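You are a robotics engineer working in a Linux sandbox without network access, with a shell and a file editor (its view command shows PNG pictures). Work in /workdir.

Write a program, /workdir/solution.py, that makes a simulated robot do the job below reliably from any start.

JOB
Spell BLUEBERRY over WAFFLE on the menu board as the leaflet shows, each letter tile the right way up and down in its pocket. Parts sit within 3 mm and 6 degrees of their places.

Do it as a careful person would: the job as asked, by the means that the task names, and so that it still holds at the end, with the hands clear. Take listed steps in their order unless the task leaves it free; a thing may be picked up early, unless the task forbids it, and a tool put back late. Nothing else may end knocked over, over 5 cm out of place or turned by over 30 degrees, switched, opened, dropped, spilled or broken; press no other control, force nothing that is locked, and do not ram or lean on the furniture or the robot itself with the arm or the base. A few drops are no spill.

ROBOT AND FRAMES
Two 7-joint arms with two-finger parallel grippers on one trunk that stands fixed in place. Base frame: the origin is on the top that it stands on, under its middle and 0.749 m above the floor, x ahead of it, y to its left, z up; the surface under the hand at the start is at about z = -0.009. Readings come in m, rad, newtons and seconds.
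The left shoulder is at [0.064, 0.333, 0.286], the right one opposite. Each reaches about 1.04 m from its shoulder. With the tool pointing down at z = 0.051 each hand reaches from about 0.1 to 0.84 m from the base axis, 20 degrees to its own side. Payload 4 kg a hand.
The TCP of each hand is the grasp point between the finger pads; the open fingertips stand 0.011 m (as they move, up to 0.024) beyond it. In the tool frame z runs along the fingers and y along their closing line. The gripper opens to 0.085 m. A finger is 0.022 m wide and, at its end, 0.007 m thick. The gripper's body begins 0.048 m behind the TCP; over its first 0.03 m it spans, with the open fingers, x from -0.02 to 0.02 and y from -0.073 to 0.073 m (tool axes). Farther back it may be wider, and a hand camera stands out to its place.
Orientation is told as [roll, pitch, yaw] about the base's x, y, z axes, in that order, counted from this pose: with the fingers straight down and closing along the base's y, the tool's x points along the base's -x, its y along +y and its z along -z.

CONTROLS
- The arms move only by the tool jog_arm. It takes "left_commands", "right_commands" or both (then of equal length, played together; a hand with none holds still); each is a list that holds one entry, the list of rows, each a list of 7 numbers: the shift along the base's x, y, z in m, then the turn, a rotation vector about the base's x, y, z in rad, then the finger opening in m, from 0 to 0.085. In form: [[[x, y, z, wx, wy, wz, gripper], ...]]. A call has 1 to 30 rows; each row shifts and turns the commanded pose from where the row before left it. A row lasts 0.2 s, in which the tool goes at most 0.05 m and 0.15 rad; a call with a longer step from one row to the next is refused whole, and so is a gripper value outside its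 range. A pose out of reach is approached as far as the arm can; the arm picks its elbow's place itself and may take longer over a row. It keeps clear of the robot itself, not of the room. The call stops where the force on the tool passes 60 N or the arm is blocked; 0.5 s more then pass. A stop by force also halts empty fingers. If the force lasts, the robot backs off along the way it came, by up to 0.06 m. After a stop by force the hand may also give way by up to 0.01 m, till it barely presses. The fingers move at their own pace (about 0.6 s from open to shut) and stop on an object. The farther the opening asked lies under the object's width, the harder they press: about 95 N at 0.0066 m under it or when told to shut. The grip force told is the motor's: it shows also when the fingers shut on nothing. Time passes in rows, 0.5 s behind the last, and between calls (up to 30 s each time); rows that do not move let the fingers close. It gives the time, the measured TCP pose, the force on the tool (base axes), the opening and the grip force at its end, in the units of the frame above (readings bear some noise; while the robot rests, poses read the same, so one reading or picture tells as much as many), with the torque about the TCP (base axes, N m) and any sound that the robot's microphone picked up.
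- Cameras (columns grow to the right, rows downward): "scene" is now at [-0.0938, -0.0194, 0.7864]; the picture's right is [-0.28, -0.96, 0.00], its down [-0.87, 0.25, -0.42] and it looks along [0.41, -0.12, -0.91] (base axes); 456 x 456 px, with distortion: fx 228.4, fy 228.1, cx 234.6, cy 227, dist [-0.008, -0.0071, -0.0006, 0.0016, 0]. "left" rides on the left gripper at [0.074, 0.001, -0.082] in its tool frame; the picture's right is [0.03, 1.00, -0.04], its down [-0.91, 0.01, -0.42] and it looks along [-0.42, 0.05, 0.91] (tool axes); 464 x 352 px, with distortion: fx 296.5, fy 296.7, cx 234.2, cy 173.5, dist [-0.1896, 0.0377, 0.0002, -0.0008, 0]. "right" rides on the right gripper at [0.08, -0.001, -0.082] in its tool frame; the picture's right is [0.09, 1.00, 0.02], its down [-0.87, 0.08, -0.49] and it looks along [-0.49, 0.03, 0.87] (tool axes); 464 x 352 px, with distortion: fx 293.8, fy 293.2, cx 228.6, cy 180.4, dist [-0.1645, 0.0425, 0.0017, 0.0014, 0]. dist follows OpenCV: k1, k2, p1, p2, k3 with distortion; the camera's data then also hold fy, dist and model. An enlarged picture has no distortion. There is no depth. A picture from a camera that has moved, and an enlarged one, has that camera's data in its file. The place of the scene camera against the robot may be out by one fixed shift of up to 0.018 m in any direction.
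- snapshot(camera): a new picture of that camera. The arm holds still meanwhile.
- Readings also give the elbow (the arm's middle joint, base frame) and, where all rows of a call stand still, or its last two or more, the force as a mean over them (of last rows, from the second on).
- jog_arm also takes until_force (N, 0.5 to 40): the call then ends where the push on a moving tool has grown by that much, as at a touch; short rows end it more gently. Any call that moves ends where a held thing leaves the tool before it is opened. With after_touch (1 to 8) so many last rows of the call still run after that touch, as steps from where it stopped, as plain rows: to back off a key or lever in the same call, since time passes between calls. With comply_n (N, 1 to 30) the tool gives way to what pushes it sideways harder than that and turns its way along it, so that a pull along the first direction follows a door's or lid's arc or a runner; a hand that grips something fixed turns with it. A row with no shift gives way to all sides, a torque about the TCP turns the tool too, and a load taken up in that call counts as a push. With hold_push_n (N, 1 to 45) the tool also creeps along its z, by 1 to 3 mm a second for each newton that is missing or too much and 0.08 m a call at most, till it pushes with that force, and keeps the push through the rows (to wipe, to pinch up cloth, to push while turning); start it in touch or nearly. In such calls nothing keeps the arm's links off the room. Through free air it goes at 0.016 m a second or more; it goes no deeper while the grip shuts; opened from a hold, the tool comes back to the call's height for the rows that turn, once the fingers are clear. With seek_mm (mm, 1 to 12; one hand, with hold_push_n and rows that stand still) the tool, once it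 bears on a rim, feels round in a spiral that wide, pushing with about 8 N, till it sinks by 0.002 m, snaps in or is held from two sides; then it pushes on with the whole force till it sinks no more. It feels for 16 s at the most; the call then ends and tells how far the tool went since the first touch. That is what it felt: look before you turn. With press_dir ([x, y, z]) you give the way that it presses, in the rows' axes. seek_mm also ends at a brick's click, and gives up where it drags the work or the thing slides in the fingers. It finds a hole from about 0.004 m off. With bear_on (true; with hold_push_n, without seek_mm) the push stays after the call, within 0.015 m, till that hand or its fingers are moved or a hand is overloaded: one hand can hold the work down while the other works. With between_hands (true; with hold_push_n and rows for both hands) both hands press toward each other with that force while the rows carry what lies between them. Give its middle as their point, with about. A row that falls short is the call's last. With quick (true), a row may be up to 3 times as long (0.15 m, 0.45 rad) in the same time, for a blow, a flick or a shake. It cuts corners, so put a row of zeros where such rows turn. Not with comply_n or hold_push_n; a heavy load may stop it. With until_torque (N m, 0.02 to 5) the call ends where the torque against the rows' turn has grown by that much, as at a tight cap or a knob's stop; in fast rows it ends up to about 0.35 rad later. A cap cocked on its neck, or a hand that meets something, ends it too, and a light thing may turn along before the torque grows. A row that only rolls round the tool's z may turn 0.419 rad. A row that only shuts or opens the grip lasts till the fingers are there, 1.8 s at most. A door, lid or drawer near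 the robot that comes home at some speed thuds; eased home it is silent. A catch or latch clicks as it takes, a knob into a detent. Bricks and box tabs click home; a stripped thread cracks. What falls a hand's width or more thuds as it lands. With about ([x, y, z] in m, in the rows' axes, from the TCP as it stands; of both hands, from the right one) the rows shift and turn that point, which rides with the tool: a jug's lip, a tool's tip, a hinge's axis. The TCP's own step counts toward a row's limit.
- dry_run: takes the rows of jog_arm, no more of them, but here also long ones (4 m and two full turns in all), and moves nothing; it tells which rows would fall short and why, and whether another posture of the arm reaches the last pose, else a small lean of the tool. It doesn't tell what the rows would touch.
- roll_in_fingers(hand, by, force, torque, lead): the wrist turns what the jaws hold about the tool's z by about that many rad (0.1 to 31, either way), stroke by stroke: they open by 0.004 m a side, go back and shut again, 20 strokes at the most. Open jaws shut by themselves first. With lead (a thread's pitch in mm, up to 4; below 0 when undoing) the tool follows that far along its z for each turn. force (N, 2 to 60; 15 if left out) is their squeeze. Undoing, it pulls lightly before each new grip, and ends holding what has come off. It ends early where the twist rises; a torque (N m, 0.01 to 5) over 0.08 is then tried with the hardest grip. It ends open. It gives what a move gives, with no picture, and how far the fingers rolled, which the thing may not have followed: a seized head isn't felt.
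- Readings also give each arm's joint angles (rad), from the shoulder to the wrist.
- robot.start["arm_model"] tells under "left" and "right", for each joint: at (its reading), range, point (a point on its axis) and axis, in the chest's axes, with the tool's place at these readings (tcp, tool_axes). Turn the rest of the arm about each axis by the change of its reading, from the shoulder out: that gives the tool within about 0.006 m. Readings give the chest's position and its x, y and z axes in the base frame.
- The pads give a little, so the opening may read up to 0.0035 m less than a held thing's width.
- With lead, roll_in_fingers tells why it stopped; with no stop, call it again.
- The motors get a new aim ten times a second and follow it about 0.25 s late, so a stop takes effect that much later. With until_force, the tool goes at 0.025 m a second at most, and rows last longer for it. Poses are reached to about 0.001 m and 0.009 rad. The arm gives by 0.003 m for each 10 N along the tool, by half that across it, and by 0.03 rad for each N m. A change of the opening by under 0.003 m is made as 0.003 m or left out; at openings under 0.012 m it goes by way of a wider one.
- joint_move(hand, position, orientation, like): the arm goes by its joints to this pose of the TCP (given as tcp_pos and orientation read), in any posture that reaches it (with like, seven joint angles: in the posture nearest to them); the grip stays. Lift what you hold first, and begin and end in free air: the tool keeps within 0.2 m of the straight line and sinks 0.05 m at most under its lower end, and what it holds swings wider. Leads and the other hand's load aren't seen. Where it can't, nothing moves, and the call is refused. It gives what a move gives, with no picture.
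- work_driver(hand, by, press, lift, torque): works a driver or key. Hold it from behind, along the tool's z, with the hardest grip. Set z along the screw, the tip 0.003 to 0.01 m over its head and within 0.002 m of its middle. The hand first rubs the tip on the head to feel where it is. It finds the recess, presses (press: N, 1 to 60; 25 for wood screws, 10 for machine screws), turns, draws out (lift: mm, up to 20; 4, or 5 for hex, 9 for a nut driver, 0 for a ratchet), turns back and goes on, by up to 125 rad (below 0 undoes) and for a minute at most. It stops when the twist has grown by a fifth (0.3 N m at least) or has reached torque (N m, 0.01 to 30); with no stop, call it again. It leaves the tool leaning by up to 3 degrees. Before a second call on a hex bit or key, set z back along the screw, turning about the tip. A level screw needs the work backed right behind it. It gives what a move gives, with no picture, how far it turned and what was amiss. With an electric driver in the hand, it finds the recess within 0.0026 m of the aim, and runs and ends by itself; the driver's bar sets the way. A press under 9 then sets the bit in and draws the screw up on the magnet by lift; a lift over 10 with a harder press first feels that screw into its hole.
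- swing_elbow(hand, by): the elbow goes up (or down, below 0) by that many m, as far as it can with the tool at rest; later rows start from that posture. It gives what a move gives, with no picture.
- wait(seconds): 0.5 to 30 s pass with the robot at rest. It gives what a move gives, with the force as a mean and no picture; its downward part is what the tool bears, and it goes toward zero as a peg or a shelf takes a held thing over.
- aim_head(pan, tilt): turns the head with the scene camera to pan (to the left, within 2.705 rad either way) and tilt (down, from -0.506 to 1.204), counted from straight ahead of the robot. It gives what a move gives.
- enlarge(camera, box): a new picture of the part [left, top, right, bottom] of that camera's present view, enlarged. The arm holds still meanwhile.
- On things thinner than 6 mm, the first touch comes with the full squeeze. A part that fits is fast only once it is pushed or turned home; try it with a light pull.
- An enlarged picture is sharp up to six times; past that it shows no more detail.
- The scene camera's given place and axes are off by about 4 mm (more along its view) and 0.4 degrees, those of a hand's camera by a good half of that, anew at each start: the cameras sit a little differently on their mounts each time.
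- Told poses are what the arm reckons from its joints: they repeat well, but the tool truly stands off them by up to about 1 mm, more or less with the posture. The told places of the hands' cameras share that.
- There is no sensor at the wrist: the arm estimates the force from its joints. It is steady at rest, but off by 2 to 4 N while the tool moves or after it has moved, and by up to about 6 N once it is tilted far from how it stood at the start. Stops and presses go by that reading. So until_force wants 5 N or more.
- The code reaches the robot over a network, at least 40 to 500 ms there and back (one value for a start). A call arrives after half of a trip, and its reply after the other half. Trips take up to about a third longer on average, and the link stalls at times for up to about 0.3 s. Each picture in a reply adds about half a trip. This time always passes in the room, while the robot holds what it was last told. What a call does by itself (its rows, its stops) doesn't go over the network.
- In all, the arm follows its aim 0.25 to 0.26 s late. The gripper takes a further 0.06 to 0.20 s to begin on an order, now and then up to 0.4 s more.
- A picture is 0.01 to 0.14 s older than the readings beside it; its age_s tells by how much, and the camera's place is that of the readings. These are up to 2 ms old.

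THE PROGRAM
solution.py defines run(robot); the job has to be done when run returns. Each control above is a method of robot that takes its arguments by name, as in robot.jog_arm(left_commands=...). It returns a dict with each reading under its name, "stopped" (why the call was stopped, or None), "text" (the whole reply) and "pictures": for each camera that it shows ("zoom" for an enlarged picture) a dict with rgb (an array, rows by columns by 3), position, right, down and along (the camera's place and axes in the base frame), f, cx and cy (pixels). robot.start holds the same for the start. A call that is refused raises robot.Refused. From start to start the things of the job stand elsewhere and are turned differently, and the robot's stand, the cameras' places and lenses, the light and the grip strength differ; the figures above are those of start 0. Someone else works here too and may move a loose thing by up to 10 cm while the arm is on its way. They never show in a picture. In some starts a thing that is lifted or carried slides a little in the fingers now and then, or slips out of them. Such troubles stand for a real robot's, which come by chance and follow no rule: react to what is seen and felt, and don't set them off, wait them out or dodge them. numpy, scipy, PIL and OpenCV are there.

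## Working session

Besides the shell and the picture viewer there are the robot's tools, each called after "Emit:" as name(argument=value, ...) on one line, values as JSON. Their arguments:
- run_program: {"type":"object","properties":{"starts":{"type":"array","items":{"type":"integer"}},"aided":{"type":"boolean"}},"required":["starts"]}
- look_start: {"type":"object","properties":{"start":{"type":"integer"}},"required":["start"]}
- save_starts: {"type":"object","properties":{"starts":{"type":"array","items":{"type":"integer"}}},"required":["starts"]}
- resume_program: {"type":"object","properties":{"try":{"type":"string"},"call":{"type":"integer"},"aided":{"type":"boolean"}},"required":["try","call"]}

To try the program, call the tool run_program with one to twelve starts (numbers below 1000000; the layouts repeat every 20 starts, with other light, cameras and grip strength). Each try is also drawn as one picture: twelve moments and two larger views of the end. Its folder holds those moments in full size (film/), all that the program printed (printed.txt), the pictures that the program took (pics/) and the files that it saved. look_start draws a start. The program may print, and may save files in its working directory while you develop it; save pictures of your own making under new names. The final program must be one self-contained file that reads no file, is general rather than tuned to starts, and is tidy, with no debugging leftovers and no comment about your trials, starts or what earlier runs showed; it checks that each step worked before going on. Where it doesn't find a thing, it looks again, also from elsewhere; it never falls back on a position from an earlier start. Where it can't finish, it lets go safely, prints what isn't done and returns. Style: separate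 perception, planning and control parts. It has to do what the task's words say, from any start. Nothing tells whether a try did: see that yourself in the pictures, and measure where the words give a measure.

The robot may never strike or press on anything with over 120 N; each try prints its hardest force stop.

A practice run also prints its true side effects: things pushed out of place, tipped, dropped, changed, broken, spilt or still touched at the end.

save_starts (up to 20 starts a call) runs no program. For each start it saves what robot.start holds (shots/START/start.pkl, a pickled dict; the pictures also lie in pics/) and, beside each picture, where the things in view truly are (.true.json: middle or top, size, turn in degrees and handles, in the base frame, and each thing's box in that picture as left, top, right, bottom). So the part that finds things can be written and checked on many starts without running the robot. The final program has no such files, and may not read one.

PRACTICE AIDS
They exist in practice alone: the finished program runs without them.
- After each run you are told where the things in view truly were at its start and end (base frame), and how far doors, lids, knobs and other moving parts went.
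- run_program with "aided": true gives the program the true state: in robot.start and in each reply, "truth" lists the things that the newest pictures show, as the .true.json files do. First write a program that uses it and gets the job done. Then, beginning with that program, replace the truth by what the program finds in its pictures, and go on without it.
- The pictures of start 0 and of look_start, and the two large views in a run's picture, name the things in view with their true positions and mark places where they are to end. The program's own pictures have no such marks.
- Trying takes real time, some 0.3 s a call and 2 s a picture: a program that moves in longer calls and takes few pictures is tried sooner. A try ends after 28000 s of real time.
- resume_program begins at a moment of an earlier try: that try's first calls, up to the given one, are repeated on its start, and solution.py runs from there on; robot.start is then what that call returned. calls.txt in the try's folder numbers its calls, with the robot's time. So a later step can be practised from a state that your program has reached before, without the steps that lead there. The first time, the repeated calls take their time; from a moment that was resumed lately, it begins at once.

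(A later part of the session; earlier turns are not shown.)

```bash
cd /workdir && cat src/10_head.py src/20_geometry.py src/25_robot.py src/30_view.py
```

```text
"""Spell BLUEBERRY over WAFFLE with letter tiles on the menu board.

Parts, in this order:
  shapes      what the tiles, the board and the leaflet look like
  geometry    poses and solids
  perception  pictures -> poses of things, and a map that keeps them
  planning    map -> grasps, routes and viewpoints that are clear and in reach
  control     moving the arms, and the job itself, step by checked step

Poses are 4 x 4 matrices in the base frame; lengths are in m unless marked MM.
"""
import copy
import itertools
from collections import Counter, namedtuple
from contextlib import suppress
from functools import lru_cache

import cv2
import numpy as np
from scipy.ndimage import gaussian_filter1d
from scipy.optimize import least_squares
from scipy.spatial import ConvexHull
from scipy.spatial.transform import Rotation

# =============================================================================
# Shapes
# =============================================================================
# Nominal sizes. The whole set is some percent larger or smaller; that scale is
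# measured. In a thing's own frame x runs along the writing, y up the letters
# and z out of the face.

MM = 0.001
WORDS = ("BLUEBERRY", "WAFFLE")
SPELLING = "".join(WORDS)  # also the leaflet's order of work

TILE = np.array([32, 40, 18]) * MM  # origin: middle of the lettered face
TILE_MIDDLE = np.array([0, 0, -TILE[2] / 2])

BOARD = np.array([380, 210, 22]) * MM  # origin: middle of the slate's surface
SLATE_HEIGHT = 16 * MM
FRAME_WIDTH = 8 * MM
RIM_HEIGHT = 6 * MM
RIM_OUTER = np.array([19.5, 23.5]) * MM  # half sizes
RIM_INNER = np.array([16.4, 20.4]) * MM
RIM_CHAMFER = np.array([1.25, 1.45]) * MM  # wide, deep
POCKETS = np.array([
    [(i - (len(word) - 1) / 2) * 2 * RIM_OUTER[0], row, 0]
    for word, row in zip(WORDS, (18 * MM, -52 * MM)) for i in range(len(word))])

# The leaflet stands like a tent. Its corners in widths, from the middle of its front foot.
LEAFLET = np.array([(x, y, z) for x in (-0.5, 0.5) for y, z in ((0, 0), (0.36, 0.635), (0.46, 0))])

# Letter outlines in mm, ink to the left of the line; "|" begins a hole.
# K, P and T are known only so that they are not taken for other letters.
GLYPHS = {
    "A": "-13.1,-14.5 -7.9,-14.5 -4.8,-6.4 4.8,-6.5 8,-14.6 13.2,-14.6 1.8,14.4 -1.8,14.5"
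         "| 2.8,-1.5 -2.8,-1.4 -0.1,5.6",
    "B": "-10.1,-14.4 0,-14.4 4.5,-13.8 7.8,-11.9 9.6,-9.2 10.1,-6.2 9.6,-3.5 8.2,-1.1 5.1,1.1"
         " 6.6,2.6 7.5,4.5 7.8,6.8 7.2,9.6 5.5,12 2.6,13.8 -1.5,14.4 -10.1,14.4"
         "| -0.7,-2.4 1.6,-2.6 3.2,-3.3 4.2,-4.5 4.5,-6.3 3.7,-8 2.1,-9 -0.1,-9.4 -4.7,-9.4"
         " -4.7,-2.3"
         "| -2.1,9.3 0.1,9.1 1.2,8.4 2.1,7.3 2,5.1 1.2,3.8 -0.6,2.9 -4.7,2.6 -4.6,9.3",
    "E": "-8.7,-14.5 8.7,-14.5 8.7,-9.4 -3.2,-9.4 -3.2,-2.4 8,-2.4 7.9,2.7 -3.2,2.7 -3.2,9.3"
         " 8.3,9.3 8.3,14.5 -8.8,14.5",
    "F": "-8.1,14.4 -8.1,-14.4 -2.6,-14.4 -2.5,-1.7 8.1,-1.7 8.1,3.3 -2.5,3.3 -2.5,9.4 8.2,9.4"
         " 8.2,14.5",
    "K": "-13.1,-14.4 -7.6,-14.4 -7.5,-2 5.3,-14.4 12.9,-14.3 -2.8,0.8 9.8,14.4 2.8,14.4"
         " -7.5,3.2 -7.6,14.4 -13,14.4",
    "L": "-8.9,-14.4 9,-14.4 9,-9.4 -3.4,-9.4 -3.4,14.5 -8.9,14.5",
    "P": "-0.1,14.5 -9.4,14.5 -9.3,-14.5 -3.9,-14.6 -3.9,-2.8 -0.1,-2.6 3.5,-2.1 6.9,-0.4"
         " 8.9,2.6 9.5,5.8 9,9 7.2,11.9 4.1,13.8"
         "| -0.6,9.4 2.3,9 3.6,7.4 3.8,5.9 3.4,3.9 1.4,2.5 -3.9,2.4 -3.8,9.3",
    "R": "-11.6,-14.4 -6.1,-14.4 -6.1,-2.8 -4.9,-2.6 -3.1,-3.1 -0.6,-5.5 5.2,-14.5 11.7,-14.5"
         " 4.3,-3.3 2.3,-0.9 4.6,1.4 5.5,3.6 5.9,5.8 5.3,9.3 3.4,12 0,13.9 -4.4,14.5 -11.5,14.4"
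         "| -2.2,9.2 -0.3,8.2 0.3,6.3 0.1,4.8 -0.6,3.6 -2.2,2.7 -6.1,2.4 -6,9.6",
    "T": "-12.3,9.5 -2.7,9.4 -2.8,-14.5 2.8,-14.5 2.8,9.4 12.3,9.4 12.2,14.4 -12.1,14.4",
    "U": "7,14.6 7,-2.8 6.8,-5.3 5.9,-7.2 4.4,-8.4 2.3,-9.2 0,-9.5 -2.4,-9.3 -4.3,-8.4 -5.9,-7.2"
         " -6.8,-5.4 -7.1,-2.8 -7,14.6 -12.5,14.6 -12.5,-3 -11.6,-8 -9,-11.7 -4.7,-14 -0.1,-14.6"
         " 5,-13.8 9.1,-11.6 11.7,-7.7 12.5,-3 12.5,14.6",
    "W": "-6.2,-14.4 -5,-14.3 0,6.4 5,-14.3 6.2,-14.3 13.2,14.7 9.7,14.7 5.7,-2.4 1.5,14.7"
         " -1.5,14.7 -5.6,-2.6 -9.7,14.7 -13.2,14.7",
    "Y": "6.8,14.4 0,5.5 -6.7,14.5 -13.2,14.5 -2.6,0.5 -2.6,-14.4 2.6,-14.4 2.6,0.5 13.1,14.4",
}

# Straight edges of the board's heading in mm, paint to the left of the line.
HEADING = (
    "-100.7,80.4 -100.7,69.5 | -93.7,85 -104.5,85 | -96.6,69.2 -96.6,80.4 | -71.9,83.9 -71.9,69.5"
    "| -70.9,68.2 -65,68.2 | -67.9,72.7 -67.9,80.2 | -63.7,84.9 -70.6,84.9 | -50.5,83.9 -55.8,69.4"
    "| -40.7,71.7 -45,83.4 | -40.6,84 -35.9,76.3 | -35.4,74.7 -35.4,69.3 | -31.3,69.5 -31.3,74.5"
    "| -30.8,76.1 -26.9,82.7 | 19.8,83.7 19.8,70 | 27.4,84.9 20.8,84.9 | 35.7,83.9 35.7,69.6"
    "| 47.2,84.9 36.9,84.9 | 38.6,68.2 48.4,68.2 | 68.4,83.3 68.4,69.8 | 72.4,69.9 72.4,83.2"
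    "| 79.9,83.9 74.6,69.5 | 89.8,70.7 85.2,83.5 | 92,83.7 92,69.5 | 95.9,72.5 95.9,83.3"
    "| 93,68.2 103.3,68.2 | 103.3,71.4 96.9,71.4")


def outlines(text):
    """The lines of a GLYPHS entry or of HEADING as arrays of (x, y) in m."""
    return [np.array([point.split(",") for point in line.split()], float) * MM
            for line in text.split("|")]


# =============================================================================
# Geometry
# =============================================================================

UP = np.array([0.0, 0.0, 1.0])
TOOL_DOWN = np.diag([-1.0, 1.0, -1.0])
SIDES = ("left", "right")


def unit(v):
    return v / np.maximum(np.linalg.norm(v, axis=-1, keepdims=True), 1e-12)


def wrap(angle):
    return (angle + np.pi) % (2 * np.pi) - np.pi


def bearing(angle):
    return np.array([np.cos(angle), np.sin(angle), 0.0])


def turn(rotvec):
    return Rotation.from_rotvec(rotvec).as_matrix()


def frame(position=(0, 0, 0), axes=np.eye(3)):
    pose = np.eye(4)
    pose[:3, :3], pose[:3, 3] = axes, position
    return pose


def flat(x, y, z, yaw):
    return frame((x, y, z), turn(UP * yaw))


def inverse(pose):
    return frame(-pose[:3, 3] @ pose[:3, :3], pose[:3, :3].T)


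def apply(pose, points):
    return np.asarray(points) @ pose[:3, :3].T + pose[:3, 3]


def shifted(pose, by):
    return frame(pose[:3, 3] + by, pose[:3, :3])


def at_height(pose, z):
    return shifted(pose, UP * (z - pose[2, 3]))


def yaw_of(pose):
    return np.arctan2(pose[1, 0] - pose[0, 1], pose[0, 0] + pose[1, 1])


def tilt_of(pose):
    return np.arccos(np.clip(pose[2, 2], -1, 1))


def step_between(a, b):
    """Shift and rotation vector, in base axes, that lead from pose a to pose b."""
    return b[:3, 3] - a[:3, 3], Rotation.from_matrix(b[:3, :3] @ a[:3, :3].T).as_rotvec()


def near(a, b, distance, angle=np.inf):
    shift, rotvec = step_between(a, b)
    return np.linalg.norm(shift) < distance and np.linalg.norm(rotvec) < angle


def corners(half):
    return np.array(list(itertools.product((-1, 1), repeat=3))) * half


class Box(namedtuple("Box", "pose half")):
    def distance(self, points):
        over = np.abs(apply(inverse(self.pose), points)) - self.half
        return np.linalg.norm(np.maximum(over, 0), axis=-1) + np.minimum(over.max(axis=-1), 0)

    def corners(self):
        return apply(self.pose, corners(self.half))


class Capsule(namedtuple("Capsule", "start end radius")):
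    def distance(self, points):
        axis = self.end - self.start
        along = np.clip((points - self.start) @ axis / (axis @ axis), 0, 1)
        return np.linalg.norm(points - self.start - along[..., None] * axis, axis=-1) - self.radius


class Convex(namedtuple("Convex", "planes")):
    def distance(self, points):
        return (points @ self.planes[:, :3].T + self.planes[:, 3]).max(axis=-1)


# =============================================================================
# Geometry: the robot's own shape
# =============================================================================
# Balls are rows of x, y, z and radius.

FULL_OPENING = 0.085
PAD = np.array([22, 7.5, 37]) * MM
CAMERA_PLACE = np.array([0.078, 0, -0.082])  # in the tool frame, near enough for planning
CAMERA_AXIS = np.array([-0.45, 0, 0.89])
WRIST_BALLS = np.array([(0, 0, z, 0.041) for z in (-0.09, -0.11, -0.13)]
                       + [(0, 0, z, 0.05) for z in np.linspace(-0.16, -0.31, 6)]
                       + [(0.05, y, -0.158, 0.027) for y in (-0.03, 0, 0.03)]
                       + [(*CAMERA_PLACE, 0.022), (0.06, 0, -0.115, 0.025)])
HEAD_MAST = Capsule(np.array([0, 0, 0.10]), np.array([-0.16, 0, 0.83]), 0.04)
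HEAD_POST = (HEAD_MAST, Capsule(np.array([0, 0, -0.02]), np.array([0, 0, 0.06]), 0.057),
             Box(frame((-0.02, 0, 0.095)), np.array([0.097, 0.028, 0.012])))
HEAD_MAST_BALLS = np.c_[np.linspace(HEAD_MAST.start, HEAD_MAST.end, 30), np.full(30, 0.024)]


def fingertip(opening):
    """How far the fingers stand beyond the TCP."""
    return np.interp(opening, (0.01, 0.03, 0.04, 0.05, 0.07, 0.085),
                     (0.0243, 0.0239, 0.0229, 0.0212, 0.0165, 0.011))


def hand_balls(opening):
    """The fingers and their links, in the tool frame."""
    tip, inner, thick = fingertip(opening), opening / 2, PAD[1] / 2
    balls = [(x, inner + y, tip, 0) for x in np.linspace(-0.5, 0.5, 7) * PAD[0] for y in (0, PAD[1])]
    balls += [(x, inner + thick, tip - z, thick) for z in np.linspace(thick, PAD[2], 7)
              for x in np.linspace(-1, 1, 4) * (PAD[0] / 2 - thick)]
    balls += [(0, inner + 0.007, tip - 0.018, 0.007), (0, inner + 0.01, tip - 0.029, 0.01),
              (0, inner + 0.011, tip - 0.042, 0.014), (0, inner + 0.016, tip - 0.055, 0.017),
              (0, inner / 2 + 0.032, -0.06, 0.02), (0, 0.052, -0.085, 0.02)]
    return np.r_[balls, np.array(balls) * [1, -1, 1, 1]]


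def placed(pose, balls):
    return np.c_[apply(pose, balls[:, :3]), balls[:, 3]]


Posture = namedtuple("Posture", "angles tool joints jacobian")


class Chain:
    """The joints of one arm."""

    def __init__(self, model, chest):
        self.zero = np.array(model["at"])
        self.limits = np.array(model["range"])
        self.limits[6] += (-0.2, 0.2)  # the elbow gives way for the last bit of roll
        self.points = apply(chest, model["point"])
        self.axes = unit(np.array(model["axis"]) @ chest[:3, :3].T)
        tool_axes = Rotation.from_matrix(np.array(model["tool_axes"]).T).as_matrix()
        self.tool = chest @ frame(model["tcp"], tool_axes)
        self.foot = self.points[0] * [1, 1, 0]
        self.hand_length = np.linalg.norm(self.tool[:3, 3] - self.points[5])
        self.stand = (Box(frame(self.foot - 0.01 * UP), np.array([0.051, 0.051, 0.01])),
                      Capsule(self.foot - (0.02, 0, 0), self.foot - (0.02, 0, -0.08), 0.042),
                      Capsule(self.foot, self.foot + 0.28 * UP, 0.048),
                      Capsule(self.foot + 0.27 * UP, self.foot + 0.4 * UP, 0.075))

    def posture(self, angles):
        pose, joints, axes = np.eye(4), [], []
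        turns = turn(self.axes * (angles - self.zero)[:, None])
        for point, axis, axis_turn in zip(self.points, self.axes, turns):
            joints.append(apply(pose, point))
            axes.append(pose[:3, :3] @ axis)
            pose = pose @ frame(point - axis_turn @ point, axis_turn)
        tool, joints, axes = pose @ self.tool, np.array(joints), np.array(axes)
        return Posture(angles, tool, joints, np.c_[np.cross(axes, tool[:3, 3] - joints), axes].T)

    def reach(self, posture, tool, steps=2):
        """The posture that gives this tool pose with the least motion, as the robot picks it."""
        for _ in range(steps):
            jacobian, error = posture.jacobian, np.concatenate(step_between(posture.tool, tool))
            change = jacobian.T @ np.linalg.solve(jacobian @ jacobian.T + 1e-5 * np.eye(6), error)
            posture = self.posture(posture.angles + np.clip(change, -0.5, 0.5))
        return posture

    def slack(self, angles):
        """How far the joints are from their nearest limit."""
        return min((angles - self.limits[:, 0]).min(), (self.limits[:, 1] - angles).min())

    def link_balls(self, posture):
        knees = np.r_[[self.foot], posture.joints[[1, 3, 5]]]
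        points = np.concatenate([np.linspace(a, b, 14) for a, b in zip(knees, knees[1:])])
        return np.c_[points, np.full(len(points), 0.052)]


# =============================================================================
# Perception: pictures and edges
# =============================================================================

class View:
    """A picture with its camera model.

    `fix` corrects the camera's told pose; `robot_balls` are the robot's parts that may be in view.
    """

    def __init__(self, camera, picture, fix, robot_balls):
        self.camera = camera
        self.rgb = np.asarray(picture["rgb"], np.float32)
        self.grey = cv2.GaussianBlur(cv2.cvtColor(self.rgb, cv2.COLOR_RGB2GRAY), (0, 0), 0.6)
        self.size = np.array(self.grey.shape[::-1])
        self.focal = np.array([picture["f"], picture.get("fy", picture["f"])], float)
        self.centre = np.array([picture["cx"], picture["cy"]], float)
        self.dist = np.array(picture.get("dist", np.zeros(5)), float)
        axes = np.column_stack([picture["right"], picture["down"], picture["along"]])
        self.told = frame(picture["position"], Rotation.from_matrix(axes).as_matrix())
        self.pose = self.told @ fix
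        self.covered = np.zeros(self.grey.shape, np.uint8)
        local = apply(inverse(self.pose), robot_balls[:, :3])
        distances = np.linalg.norm(local, axis=1)
        for k in np.nonzero(local[:, 2] > 0.58 * distances)[0]:
            radius = self.focal[0] * robot_balls[k, 3] / local[k, 2] + 3
            cv2.circle(self.covered, self.project(robot_balls[k, :3]).astype(int), int(radius), 1, -1)

    @property
    def eye(self):
        return self.pose[:3, 3]

    def project(self, points):
        local = apply(inverse(self.pose), points)
        xy = local[..., :2] / np.maximum(local[..., 2:], 0.005)
        x, y = xy[..., 0], xy[..., 1]
        k1, k2, p1, p2, k3 = self.dist
        r2 = np.minimum(x * x + y * y, 2.0)
        radial = 1 + r2 * (k1 + r2 * (k2 + r2 * k3))
        bent = np.stack([x * radial + 2 * p1 * x * y + p2 * (r2 + 2 * x * x),
                         y * radial + 2 * p2 * x * y + p1 * (r2 + 2 * y * y)], axis=-1)
        return bent * self.focal + self.centre

    def ideal(self, pixels):
        """Pixels as points of the plane z = 1 before the camera."""
        (fx, fy), (cx, cy) = self.focal, self.centre
        matrix = np.array([[fx, 0, cx], [0, fy, cy], [0, 0, 1]])
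        pixels = np.array(pixels, float).reshape(-1, 1, 2)
        return cv2.undistortPointsIter(pixels, matrix, self.dist, None, None, (1, 20, 0))[:, 0]

    def on_level(self, pixels, z):
        """Where the pixels' rays meet the level z."""
        rays = np.insert(self.ideal(pixels), 2, 1, axis=1) @ self.pose[:3, :3].T
        return self.eye + rays * ((z - self.eye[2]) / np.minimum(rays[:, 2:], -1e-3))

    def pixel_size(self, point):
        return max((point - self.eye) @ self.pose[:3, 2], 0.02) / self.focal[0]

    def without(self, boxes):
        """This view, less what these boxes hide."""
        view = copy.copy(self)
        view.covered = mask = self.covered.copy()
        for box in boxes:
            points = box.corners()
            if ((points - self.eye) @ self.pose[:3, 2]).min() > 0.005:
                pixels = np.clip(self.project(points), -5000, 5000).astype(np.int32)
                cv2.fillConvexPoly(mask, cv2.convexHull(pixels), 1)
                cv2.polylines(mask, [cv2.convexHull(pixels)], True, 1, 7)
        return view

    def shows(self, points, border=2):
        pixels = self.project(points)
        inside = ((pixels > border) & (pixels < self.size - 1 - border)).all(axis=-1)
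        inside &= (points - self.eye) @ self.pose[:3, 2] > 0.02
        at = np.clip(np.round(pixels), 0, self.size - 1).astype(int)
        return inside & (self.covered[at[..., 1], at[..., 0]] == 0)


def sample(image, pixels):
    """Values of an image at a 2-d array of pixels."""
    return cv2.remap(image, pixels.astype(np.float32), None, cv2.INTER_LINEAR,
                     borderMode=cv2.BORDER_REPLICATE)


def grid(half_x, half_y, step):
    """Points (x, y, 0) in rows of y, symmetric about the origin."""
    xs, ys = (step * np.arange(-int(half / step), int(half / step) + 1) for half in (half_x, half_y))
    return np.stack([*np.meshgrid(xs, ys), np.zeros((len(ys), len(xs)))], axis=-1)


def standardised(values):
    return unit(values - values.mean(axis=-1, keepdims=True))


def along_line(start, end, step, trim=0.0):
    """Points on a line of the plane z = 0, and the direction to its left at each."""
    length = np.linalg.norm(end - start)
    way = (end - start) / length
    count = max(0, int((length - 2 * trim) / step + 1))
    points = (start + end) / 2 + np.outer((np.arange(count) - (count - 1) / 2) * step, way)
    return np.c_[points, np.zeros(count)], np.tile([-way[1], way[0], 0], (count, 1))


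def joined(parts):
    return tuple(np.concatenate(part) for part in zip(*parts))


def find_edges(image, pixels, across, reach):
    """For each pixel: how far along `across` the image falls most steeply, and how steeply."""
    steps = np.arange(-np.ceil(reach.max()) - 2, np.ceil(reach.max()) + 2.1, 0.5)
    profiles = sample(image, pixels[:, None] + steps[:, None] * across[:, None])
    fall = -2 * gaussian_filter1d(profiles, 1.2, axis=1, order=1, mode="nearest")
    favour = np.where(np.abs(steps) <= reach[:, None], 1 - 0.4 * (steps / reach[:, None]) ** 2, 0)
    merit = fall * favour * (fall >= np.roll(fall, 1, 1)) * (fall >= np.roll(fall, -1, 1))
    best = np.clip(merit.argmax(axis=1), 1, len(steps) - 2)
    before, peak, after = (fall[np.arange(len(best)), best + k] for k in (-1, 0, 1))
    between = 0.25 * (before - after) / np.minimum(before - 2 * peak + after, -1e-6)
    return steps[best] + np.clip(between, -0.5, 0.5), np.where(merit.max(axis=1) > 0, peak, 0)


Fit = namedtuple("Fit", "pose points met")  # the edge points in view, and which of them were met


def fit_edges(view, pose, scale, edges, reaches, freedom):
    """Move a thing's pose until its edges lie on those of the picture.

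    `edges` holds points of the thing and, in its face, the way to the dark side of each.
    `reaches` are the search widths of the passes. `freedom` is how far the pose may be off:
    three shifts and three turns in the thing's own axes.
    """
    stiffness = np.diag((0.25 / np.r_[freedom, 0.5]) ** 2)
    moved = np.zeros(7)  # the seventh unknown is how far blur widens the bright side, in pixels
    fit = Fit(pose, np.zeros((1, 3)), np.zeros(1, bool))
    for reach in reaches:
        shown = view.shows(apply(pose, edges[0] * scale), 3)
        if shown.sum() < 12:
            break
        points, dark = edges[0][shown] * scale, edges[1][shown]
        pixels = view.project(apply(pose, points))
        motion = np.stack([view.project(apply(pose, points + d)) - pixels
                           for d in np.eye(3) * 1e-5], axis=2) / 1e-5
        along = np.einsum("nij,nj->ni", motion, np.cross(dark, UP))
        across = unit(along[:, ::-1] * [1, -1])
        across *= np.sign(np.einsum("ni,nij,nj->n", across, motion, dark))[:, None]
        slope = np.einsum("ni,nij->nj", across, motion)
        pixels_per_m = np.einsum("nj,nj->n", slope, dark)
        offset, strength = find_edges(view.grey, pixels, across,
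                                      np.clip(reach * pixels_per_m, 1.5, 30))
        clear = strength > max(1.2, 0.2 * np.median(strength))
        tolerance = np.maximum(0.7, 0.3 * reach * pixels_per_m)
        jacobian = np.c_[slope, np.cross(points, slope), np.ones(len(points))]
        moved[6], step = 0, np.zeros(7)
        for _ in range(6):
            weighted = jacobian.T * clear / (1 + ((offset - jacobian @ step) / tolerance) ** 2) ** 2
            step = np.linalg.solve(weighted @ jacobian + stiffness,
                                   weighted @ offset - stiffness @ moved)
        moved += step
        pose = pose @ frame(step[:3], turn(step[3:6]))
        fit = Fit(pose, points / scale, clear & (np.abs(offset - jacobian @ step) < 1.5 * tolerance))
    return fit
```

```bash
cd /workdir && cat src/31_tiles.py src/32_board.py src/33_calibrate.py
```

```text
# =============================================================================
# Perception: tiles
# =============================================================================

Reading = namedtuple("Reading", "letter pose match")

INK_GRID = grid(30 * MM, 30 * MM, 0.25 * MM)
FACE_GRID = grid(14 * MM, 18 * MM, 1 * MM)
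SHAPE_GRID = grid(2.4, 2.4, 0.2)[..., :2]  # in standard deviations of the ink
LYING = (0.01, 0.01, 1e-6, 1e-6, 1e-6, 0.3)
LEVEL = (0.01, 0.01, 0.02, 5e-4, 5e-4, 0.3)
FREE = (0.01, 0.01, 0.02, 0.3, 0.3, 0.3)


@lru_cache(None)
def glyph_edges(letter):
    return joined(along_line(a, b, 0.7 * MM, min(1.0 * MM, 0.3 * np.linalg.norm(b - a)))
                  for line in outlines(GLYPHS[letter]) for a, b in zip(line, np.roll(line, -1, 0)))


@lru_cache(None)
def glyph_ink(letter):
    ink = np.zeros(INK_GRID.shape[:2], np.uint8)
    lines = [np.round(ink_pixels(line) * 16).astype(np.int32) for line in outlines(GLYPHS[letter])]
    cv2.fillPoly(ink, lines, 1, shift=4)
    return cv2.GaussianBlur(ink.astype(np.float32), (0, 0), 3)


def ink_pixels(points):
    return (points[..., :2] - INK_GRID[0, 0, :2]) / (0.25 * MM)


def spread(points):
    """The mean of 2-d points, and the matrix that gives a round cloud their spread."""
    values, vectors = np.linalg.eigh(np.cov(points.T))
    return points.mean(axis=0), vectors * np.sqrt(np.maximum(values, 1e-12)) @ vectors.T


@lru_cache(None)
def glyph_shapes():
    """Every letter at every turn, stretched to a round spread so that slant drops out."""
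    shapes, entries = [], []
    for letter in GLYPHS:
        mean, stretch = spread(INK_GRID[glyph_ink(letter) > 0.5][:, :2])
        for angle in np.radians(np.arange(0, 360, 4)):
            to_face = stretch @ turn(UP * angle)[:2, :2]
            shapes.append(-sample(glyph_ink(letter), ink_pixels(mean + SHAPE_GRID @ to_face.T)))
            entries.append((letter, mean, to_face))
    return standardised(np.reshape(shapes, (len(shapes), -1))), entries


def dark_spots(view, top):
    """Dark patches of about a letter's size with a bright edge all round: (mask, points)."""
    spots = []
    for level in np.geomspace(30, 215, 16):
        count, labels, stats, _ = cv2.connectedComponentsWithStats(
            (view.grey < level).astype(np.uint8), connectivity=4)
        for k in np.nonzero(stats[1:count, 4] > 25)[0] + 1:
            x, y, w, h, area = stats[k]
            if min(x, y) < 2 or x + w > view.size[0] - 2 or y + h > view.size[1] - 2:
                continue
            rows, columns = np.nonzero(labels[y:y + h, x:x + w] == k)
            pixels = np.c_[columns + x, rows + y][::1 + area // 400]
            points = view.on_level(pixels, top)[:, :2]
            narrow, wide = np.sqrt(np.abs(np.linalg.eigvalsh(np.cov(points.T))))
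            if not (2 * MM < narrow and 5.5 * MM < wide < 16 * MM):
                continue
            mask = (labels == k).astype(np.uint8)
            width = 2 * int(1.5 + 0.05 * max(w, h)) + 1
            around = cv2.dilate(mask, np.ones((width, width), np.uint8)) > mask
            ink, white = np.percentile(view.grey[mask > 0], 20), np.median(view.grey[around])
            if white > 1.25 * ink + 8:
                spots.append((abs((level - ink) / (white - ink) - 0.6), mask, points))
    kept = []
    for _, mask, points in sorted(spots, key=lambda spot: spot[0]):
        if not any(np.linalg.norm(points.mean(0) - other.mean(0)) < 1.5 * MM for _, other in kept):
            kept.append((mask, points))
    return kept


def face_match(view, letter, pose, scale):
    """How well the picture shows this letter's face at this pose, up to 1, whatever the shading."""
    points = apply(pose, FACE_GRID * scale)
    shown = view.shows(points, 0)
    if shown.mean() < 0.6:
        return 0.0
    pair = np.c_[np.sqrt(sample(view.grey, view.project(points))[shown]),
                 -sample(glyph_ink(letter), ink_pixels(FACE_GRID))[shown]]
    slopes = FACE_GRID[shown] + UP
    seen, drawn = unit((pair - slopes @ np.linalg.lstsq(slopes, pair, rcond=None)[0]).T)
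    return float(seen @ drawn)


def fit_tile(view, letter, pose, scale, freedom):
    reaches = np.array([2.2, 1.5, 0.8, 0.5]) * MM
    pose = fit_edges(view, pose, scale, glyph_edges(letter), reaches, freedom).pose
    return Reading(letter, pose, face_match(view, letter, pose, scale))


def letter_guesses(view, mask, points, top):
    """The likeliest letters for a dark patch: (letter, four face points, where they lie)."""
    mean, stretch = spread(points)
    level = np.insert(mean + SHAPE_GRID @ stretch, 2, top, axis=-1)
    soft = cv2.GaussianBlur(mask.astype(np.float32), (0, 0), 0.04 * np.sqrt(mask.sum()) + 0.3)
    shapes, entries = glyph_shapes()
    scores = shapes @ standardised(-sample(soft, view.project(level)).ravel())
    by_letter = scores.reshape(len(GLYPHS), -1)
    peaks = ((by_letter >= np.roll(by_letter, 1, 1)) & (by_letter > np.roll(by_letter, -1, 1))).ravel()
    square = np.array([[-1, -1], [1, -1], [1, 1], [-1, 1]]) * 1.2
    for k in np.argsort(-scores * peaks)[:3]:
        if scores[k] > max(0.62, scores.max() - 0.12):
            letter, middle, to_face = entries[k]
            yield letter, middle + square @ to_face.T, mean + square @ stretch


def first_poses(view, face, seen, top):
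    """Poses that bring face points onto the points `seen` of the level `top`: flat, then slanted."""
    a, b = face - face.mean(axis=0), seen - seen.mean(axis=0)
    axes = turn(UP * np.arctan2((a[:, 0] * b[:, 1] - a[:, 1] * b[:, 0]).sum(), (a * b).sum()))
    poses = [frame(np.r_[seen.mean(axis=0) - axes[:2, :2] @ face.mean(axis=0), top], axes)]
    local = apply(inverse(view.pose), np.insert(seen, 2, top, axis=1))
    _, rotvecs, shifts, _ = cv2.solvePnPGeneric(
        np.insert(face, 2, 0, axis=1), np.ascontiguousarray(local[:, :2] / local[:, 2:]),
        np.eye(3), None, flags=cv2.SOLVEPNP_IPPE)
    return poses + [view.pose @ frame(shift.ravel(), turn(rotvec.ravel()))
                    for rotvec, shift in zip(rotvecs, shifts)
                    if np.isfinite(rotvec).all() and np.isfinite(shift).all()]


def read_tiles(view, top, scale):
    """All tiles whose letter the picture shows. `top` is about the height of their faces."""
    found = []
    for mask, points in dark_spots(view, top):
        readings = []
        for letter, face, seen in letter_guesses(view, mask, points, top):
            level, *slanted = first_poses(view, face * scale, seen, top)
            reading = fit_tile(view, letter, level, scale, LEVEL)
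            if view.pixel_size(level[:3, 3]) < 1.3 * MM:
                for pose in [reading.pose] + [pose for pose in slanted if tilt_of(pose) < 1.9]:
                    other = fit_tile(view, letter, pose, scale, FREE)
                    if other.match > max(reading.match + 0.008, 0.88):
                        reading = other
            readings.append(reading)
        found += [reading for reading in readings if reading.match > 0.82]
    kept = []
    for reading in sorted(found, key=lambda reading: -reading.match):
        ray = unit(reading.pose[:3, 3] - view.eye)
        if all(np.linalg.norm(np.cross(other.pose[:3, 3] - view.eye, ray)) > 12 * MM
               for other in kept):
            kept.append(reading)
    return kept


# =============================================================================
# Perception: board and leaflet
# =============================================================================

PLAN_STEP = 3 * MM
PLAN_GRID = grid(0.5, 1.05, PLAN_STEP) + [0.3, 0, 0]  # the table top within the arms' reach

# How far a fit may move the board: the search widths of its passes in mm, and its freedom.
BOARD_FAR = ((8, 6, 4, 2.5, 1.5, 1), (0.02, 0.02, 0.05, 0.01, 0.01, 0.1))
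BOARD_NEAR = ((4, 2.5, 1.5, 1), (0.02, 0.02, 1e-4, 3e-4, 3e-4, 0.1))
BOARD_SHIFTED = ((2.5, 1.5, 1), (1e-4, 1e-4, 1e-7, 1e-7, 1e-7, 1e-7))


def board_edges(eye, filled):
    """Edges of the heading, the rims and the filled pockets' letters, as seen from `eye`."""
    parts = [along_line(end, start, 1.5 * MM, 0.5 * MM) for start, end in outlines(HEADING)]
    for (number, pocket), axis, sign in itertools.product(enumerate(POCKETS), (0, 1), (-1, 1)):
        out = sign * np.eye(3)[axis]
        line = pocket + np.outer(np.linspace(-0.8, 0.8, 14) * RIM_INNER[1 - axis], np.cross(UP, out))
        beyond = (eye - pocket) @ out
        shared = np.linalg.norm(POCKETS - pocket - 2 * RIM_OUTER[axis] * out, axis=1).min() < MM
        if beyond < RIM_OUTER[axis] and not shared:
            parts.append((line + RIM_OUTER[axis] * out + RIM_HEIGHT * UP, np.tile(out, (14, 1))))
        if beyond > RIM_INNER[axis] and number not in filled:
            edge = RIM_INNER[axis] * out + RIM_HEIGHT * UP
            slanted = (beyond - RIM_INNER[axis]) / eye[2] > RIM_CHAMFER[0] / RIM_CHAMFER[1]
            edge += RIM_CHAMFER[0] * out if slanted else -RIM_CHAMFER[1] * UP
            parts.append((line + edge, np.tile(-out, (14, 1))))
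    points, dark = joined(parts)
    shares = np.linspace(0, (TILE[2] - points[:, 2:]) / (eye[2] - points[:, 2:]), 5)
    sight_lines = points + shares * (eye - points)
    shown, letters = np.ones(len(points), bool), []
    for number in filled:
        inside = np.abs(sight_lines - POCKETS[number])[..., :2] < TILE[:2] / 2 + 2 * MM
        shown &= ~inside.all(axis=-1).any(axis=0)
        ink, to_ink = glyph_edges(SPELLING[number])
        letters.append((ink[::6] + POCKETS[number] + TILE[2] * UP, to_ink[::6]))
    return joined([(points[shown], dark[shown])] + letters)


def fit_board(view, pose, scale, filled, search):
    edges = board_edges(apply(inverse(pose), view.eye) / scale, filled)
    return fit_edges(view, pose, scale, edges, np.array(search[0]) * MM, search[1])


def shows_frame(view, pose, scale):
    """Is the frame brighter than the slate beside it, on all sides that are in view?"""
    ends = (BOARD[:2] - FRAME_WIDTH) / 2 * np.array([(-1, -1), (1, -1), (1, 1), (-1, 1)])
    shares = []
    for start, end in zip(ends, np.roll(ends, -1, 0)):
        points, inward = along_line(start, end, 4 * MM, 20 * MM)
        pairs = apply(pose, (np.array([points, points + 14 * MM * inward]) + RIM_HEIGHT * UP) * scale)
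        wood, slate = sample(view.rgb[..., 0], view.project(pairs))[:, view.shows(pairs).all(axis=0)]
        if len(wood) > 8:
            shares.append(np.mean(wood > 1.3 * slate))
    return min(shares, default=0) > 0.6


def board_pattern(brightness):
    """What marks the board in a plan: the dark slate, and thin bright lines."""
    smooth = cv2.GaussianBlur(brightness, (0, 0), 3)
    lines = cv2.GaussianBlur(brightness, (0, 0), 1) - smooth
    return np.dstack([np.tanh(3 * (0.6 - smooth)) * 0.4, np.tanh(8 * lines / (smooth + 0.1))])


@lru_cache(None)
def board_template(yaw, scale):
    points = apply(flat(0, 0, 0, -yaw), grid(0.25, 0.25, PLAN_STEP / 3))[..., :2] / scale

    def inside(middle, half):
        return (np.abs(points[..., 0] - middle[0]) < half[0]) & (np.abs(points[..., 1] - middle[1]) < half[1])

    slate = inside((0, 0), BOARD[:2] / 2 - FRAME_WIDTH)
    for pocket in POCKETS:
        slate &= inside(pocket, RIM_INNER) | ~inside(pocket, RIM_OUTER)
    brightness = cv2.resize(1 - 0.7 * slate.astype(np.float32), None, fx=1 / 3, fy=1 / 3,
                            interpolation=cv2.INTER_AREA)
    return board_pattern(brightness) * inside((0, 0), BOARD[:2] / 2)[1::3, 1::3, None]


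def board_guesses(view, level):
    """The likeliest poses of the board on about this level, best first."""
    points = PLAN_GRID + UP * level
    shown = view.shows(points)
    if shown.sum() < 1000:
        return []
    red = sample(view.rgb[..., 0], view.project(points))
    plan = board_pattern(red / np.median(red[shown])) * shown[..., None]
    x, y, width, height = cv2.boundingRect(shown.astype(np.uint8))
    plan, points = (a[y:y + height, x:x + width] for a in (plan, points))
    margin = len(board_template(0, 1)) // 2
    plan = np.pad(plan, ((margin, margin), (margin, margin), (0, 0)))
    guesses = []
    for yaw, scale in itertools.product(np.radians(np.arange(-180, 180, 3)), (0.96, 1.04)):
        scores = cv2.matchTemplate(plan, board_template(yaw, scale), cv2.TM_CCORR)
        place = points.reshape(-1, 3)[scores.argmax()]
        guesses.append((scores.max() / scale, flat(*place, yaw), scale))
    return [guess[1:] for guess in sorted(guesses, key=lambda guess: -guess[0])[:4]]


def find_board(view, level, scale, filled):
    """The board's fit in a picture that shows a good part of it, else None."""
    fits = []
    for pose, seeming in board_guesses(view, level):
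        pose = shifted(pose, (pose[:3, 3] - view.eye) * (scale / seeming - 1))
        for slip in (-2, 0, 2):
            start = pose @ frame((slip * RIM_OUTER[0] * scale, 0, 0))
            fits.append(fit_board(view, start, scale, filled, BOARD_FAR))
    return max(filter(is_certain, fits), key=lambda fit: fit.met.sum(), default=None)


def is_certain(fit):
    """The pockets repeat, so a fit is certain only where it meets the heading too."""
    heading = fit.met[fit.points[:, 2] == 0]
    return heading.sum() > 60 and heading.mean() > 0.65 and fit.met.mean() > 0.45


def find_leaflet(view, board, table, scale):
    """The leaflet's corners, from its foot: a long line from coloured table to grey paper."""
    greyness = (view.rgb.min(axis=2) + 5) / (view.rgb.max(axis=2) + 5)
    middle = apply(board, (0, BOARD[1] / 2 * scale + 0.07, 0))
    lines = []
    for yaw in yaw_of(board) + np.radians(np.arange(-35, 35.1, 0.5)):
        points = apply(flat(*middle[:2], table, yaw), grid(0.4, 0.09, 2 * MM))
        on_board = (np.abs(apply(inverse(board), points)) < BOARD * scale / 2)[..., :2].all(axis=-1)
        plan = sample(greyness, view.project(points))
        rise = np.clip(plan[4:] - plan[:-4], 0, 0.6) * (view.shows(points) & ~on_board)[2:-2]
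        row = rise.sum(axis=1).argmax()
        lines.append((rise[row], plan[row + 4], points[row + 2].copy()))
    rise, behind, line = max(lines, key=lambda line: line[0].sum())
    if rise.sum() < 15:
        return None
    step, shown = np.percentile(rise, 75), view.shows(line)
    paper = behind > np.median(behind[rise >= step]) - 0.55 * step
    gain = np.cumsum(np.where(paper, np.where(rise > 0.35 * step, 1, -0.3), -4))
    last = np.argmax(gain - np.minimum.accumulate(gain))
    first = np.argmin(gain[:last + 1])
    foot = line[last] - line[first]
    width = np.linalg.norm(foot)
    if width < 0.3 or not shown[max(first - 4, 0):last + 5].all():
        return None
    return apply(flat(*(line[first] + line[last]) / 2, np.arctan2(foot[1], foot[0])), LEAFLET * width)


# =============================================================================
# Perception: calibration
# =============================================================================

class Thing:
    """A tile (with its letter) or the board (without)."""

    def __init__(self, pose, letter=None):
        self.pose, self.letter = pose, letter
        self.pixel = np.inf  # the pixel size of the picture that gave the pose
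        self.pocket = None  # the number of its own pocket, once it is seen to sit there


Sighting = namedtuple("Sighting", "thing camera told points ideal noise")


def sighting(view, thing, pose, points, scale):
    """Where a view shows these points of a thing that lies flat on the table."""
    local = apply(inverse(view.pose) @ pose, points * scale)
    noise = np.hypot(0.4 / view.focal[0], 0.5 * MM / local[:, 2:])
    return Sighting(thing, view.camera, view.told, points, local[:, :2] / local[:, 2:], noise)


def calibrate(sightings, table, scale):
    """Camera fixes, table height, scale and poses of things that agree best with all sightings."""
    cameras = ("scene",) + SIDES
    things = list(dict.fromkeys(s.thing for s in sightings))
    counts = [len(s.points) for s in sightings]
    which = np.repeat([things.index(s.thing) for s in sightings], counts)
    camera = np.repeat([cameras.index(s.camera) for s in sightings], counts)
    told = np.repeat([s.told for s in sightings], counts, axis=0)
    points, ideal, noise = joined((s.points, s.ideal, s.noise) for s in sightings)
    heights = np.array([TILE[2] if thing.letter else SLATE_HEIGHT for thing in things])
    expected = np.r_[np.zeros(18), table, scale]
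    leeway = np.r_[np.repeat([0.02, 0.015, 0.006, 0.01, 0.006, 0.01], 3), 0.03, 0.1]

    def unpack(x):
        fixes = np.array([frame(fix[:3], turn(fix[3:])) for fix in x[:18].reshape(3, 6)])
        places = x[20:].reshape(-1, 3)
        poses = np.tile(np.eye(4), (len(things), 1, 1))
        poses[:, :3, :3] = turn(places[:, 2:] * UP)
        poses[:, :3, 3] = np.c_[places[:, :2], x[18] + heights * x[19]]
        return fixes, poses

    def misses(x, softness):
        fixes, poses = unpack(x)
        eyes = told @ fixes[camera]
        seen = np.einsum("nij,nj->ni", poses[which, :3, :3], points * x[19]) + poses[which, :3, 3]
        local = np.einsum("ni,nij->nj", seen - eyes[:, :3, 3], eyes[:, :3, :3])
        miss = ((local[:, :2] / local[:, 2:] - ideal) / noise).ravel()
        return np.r_[miss / (1 + miss ** 2 / 4) ** softness, (x[:20] - expected) / leeway]

    x = np.concatenate([expected] + [(*thing.pose[:2, 3], yaw_of(thing.pose)) for thing in things])
    for softness in (0.25, 0.45):  # wild sightings count less and less
        x = least_squares(misses, x, args=(softness,), x_scale="jac", max_nfev=30).x
    fixes, poses = unpack(x)
    note("calibrated", len(sightings), np.std(misses(x, 0)), x[:20])
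    return dict(zip(cameras, fixes)), x[18], x[19], dict(zip(things, poses))
```

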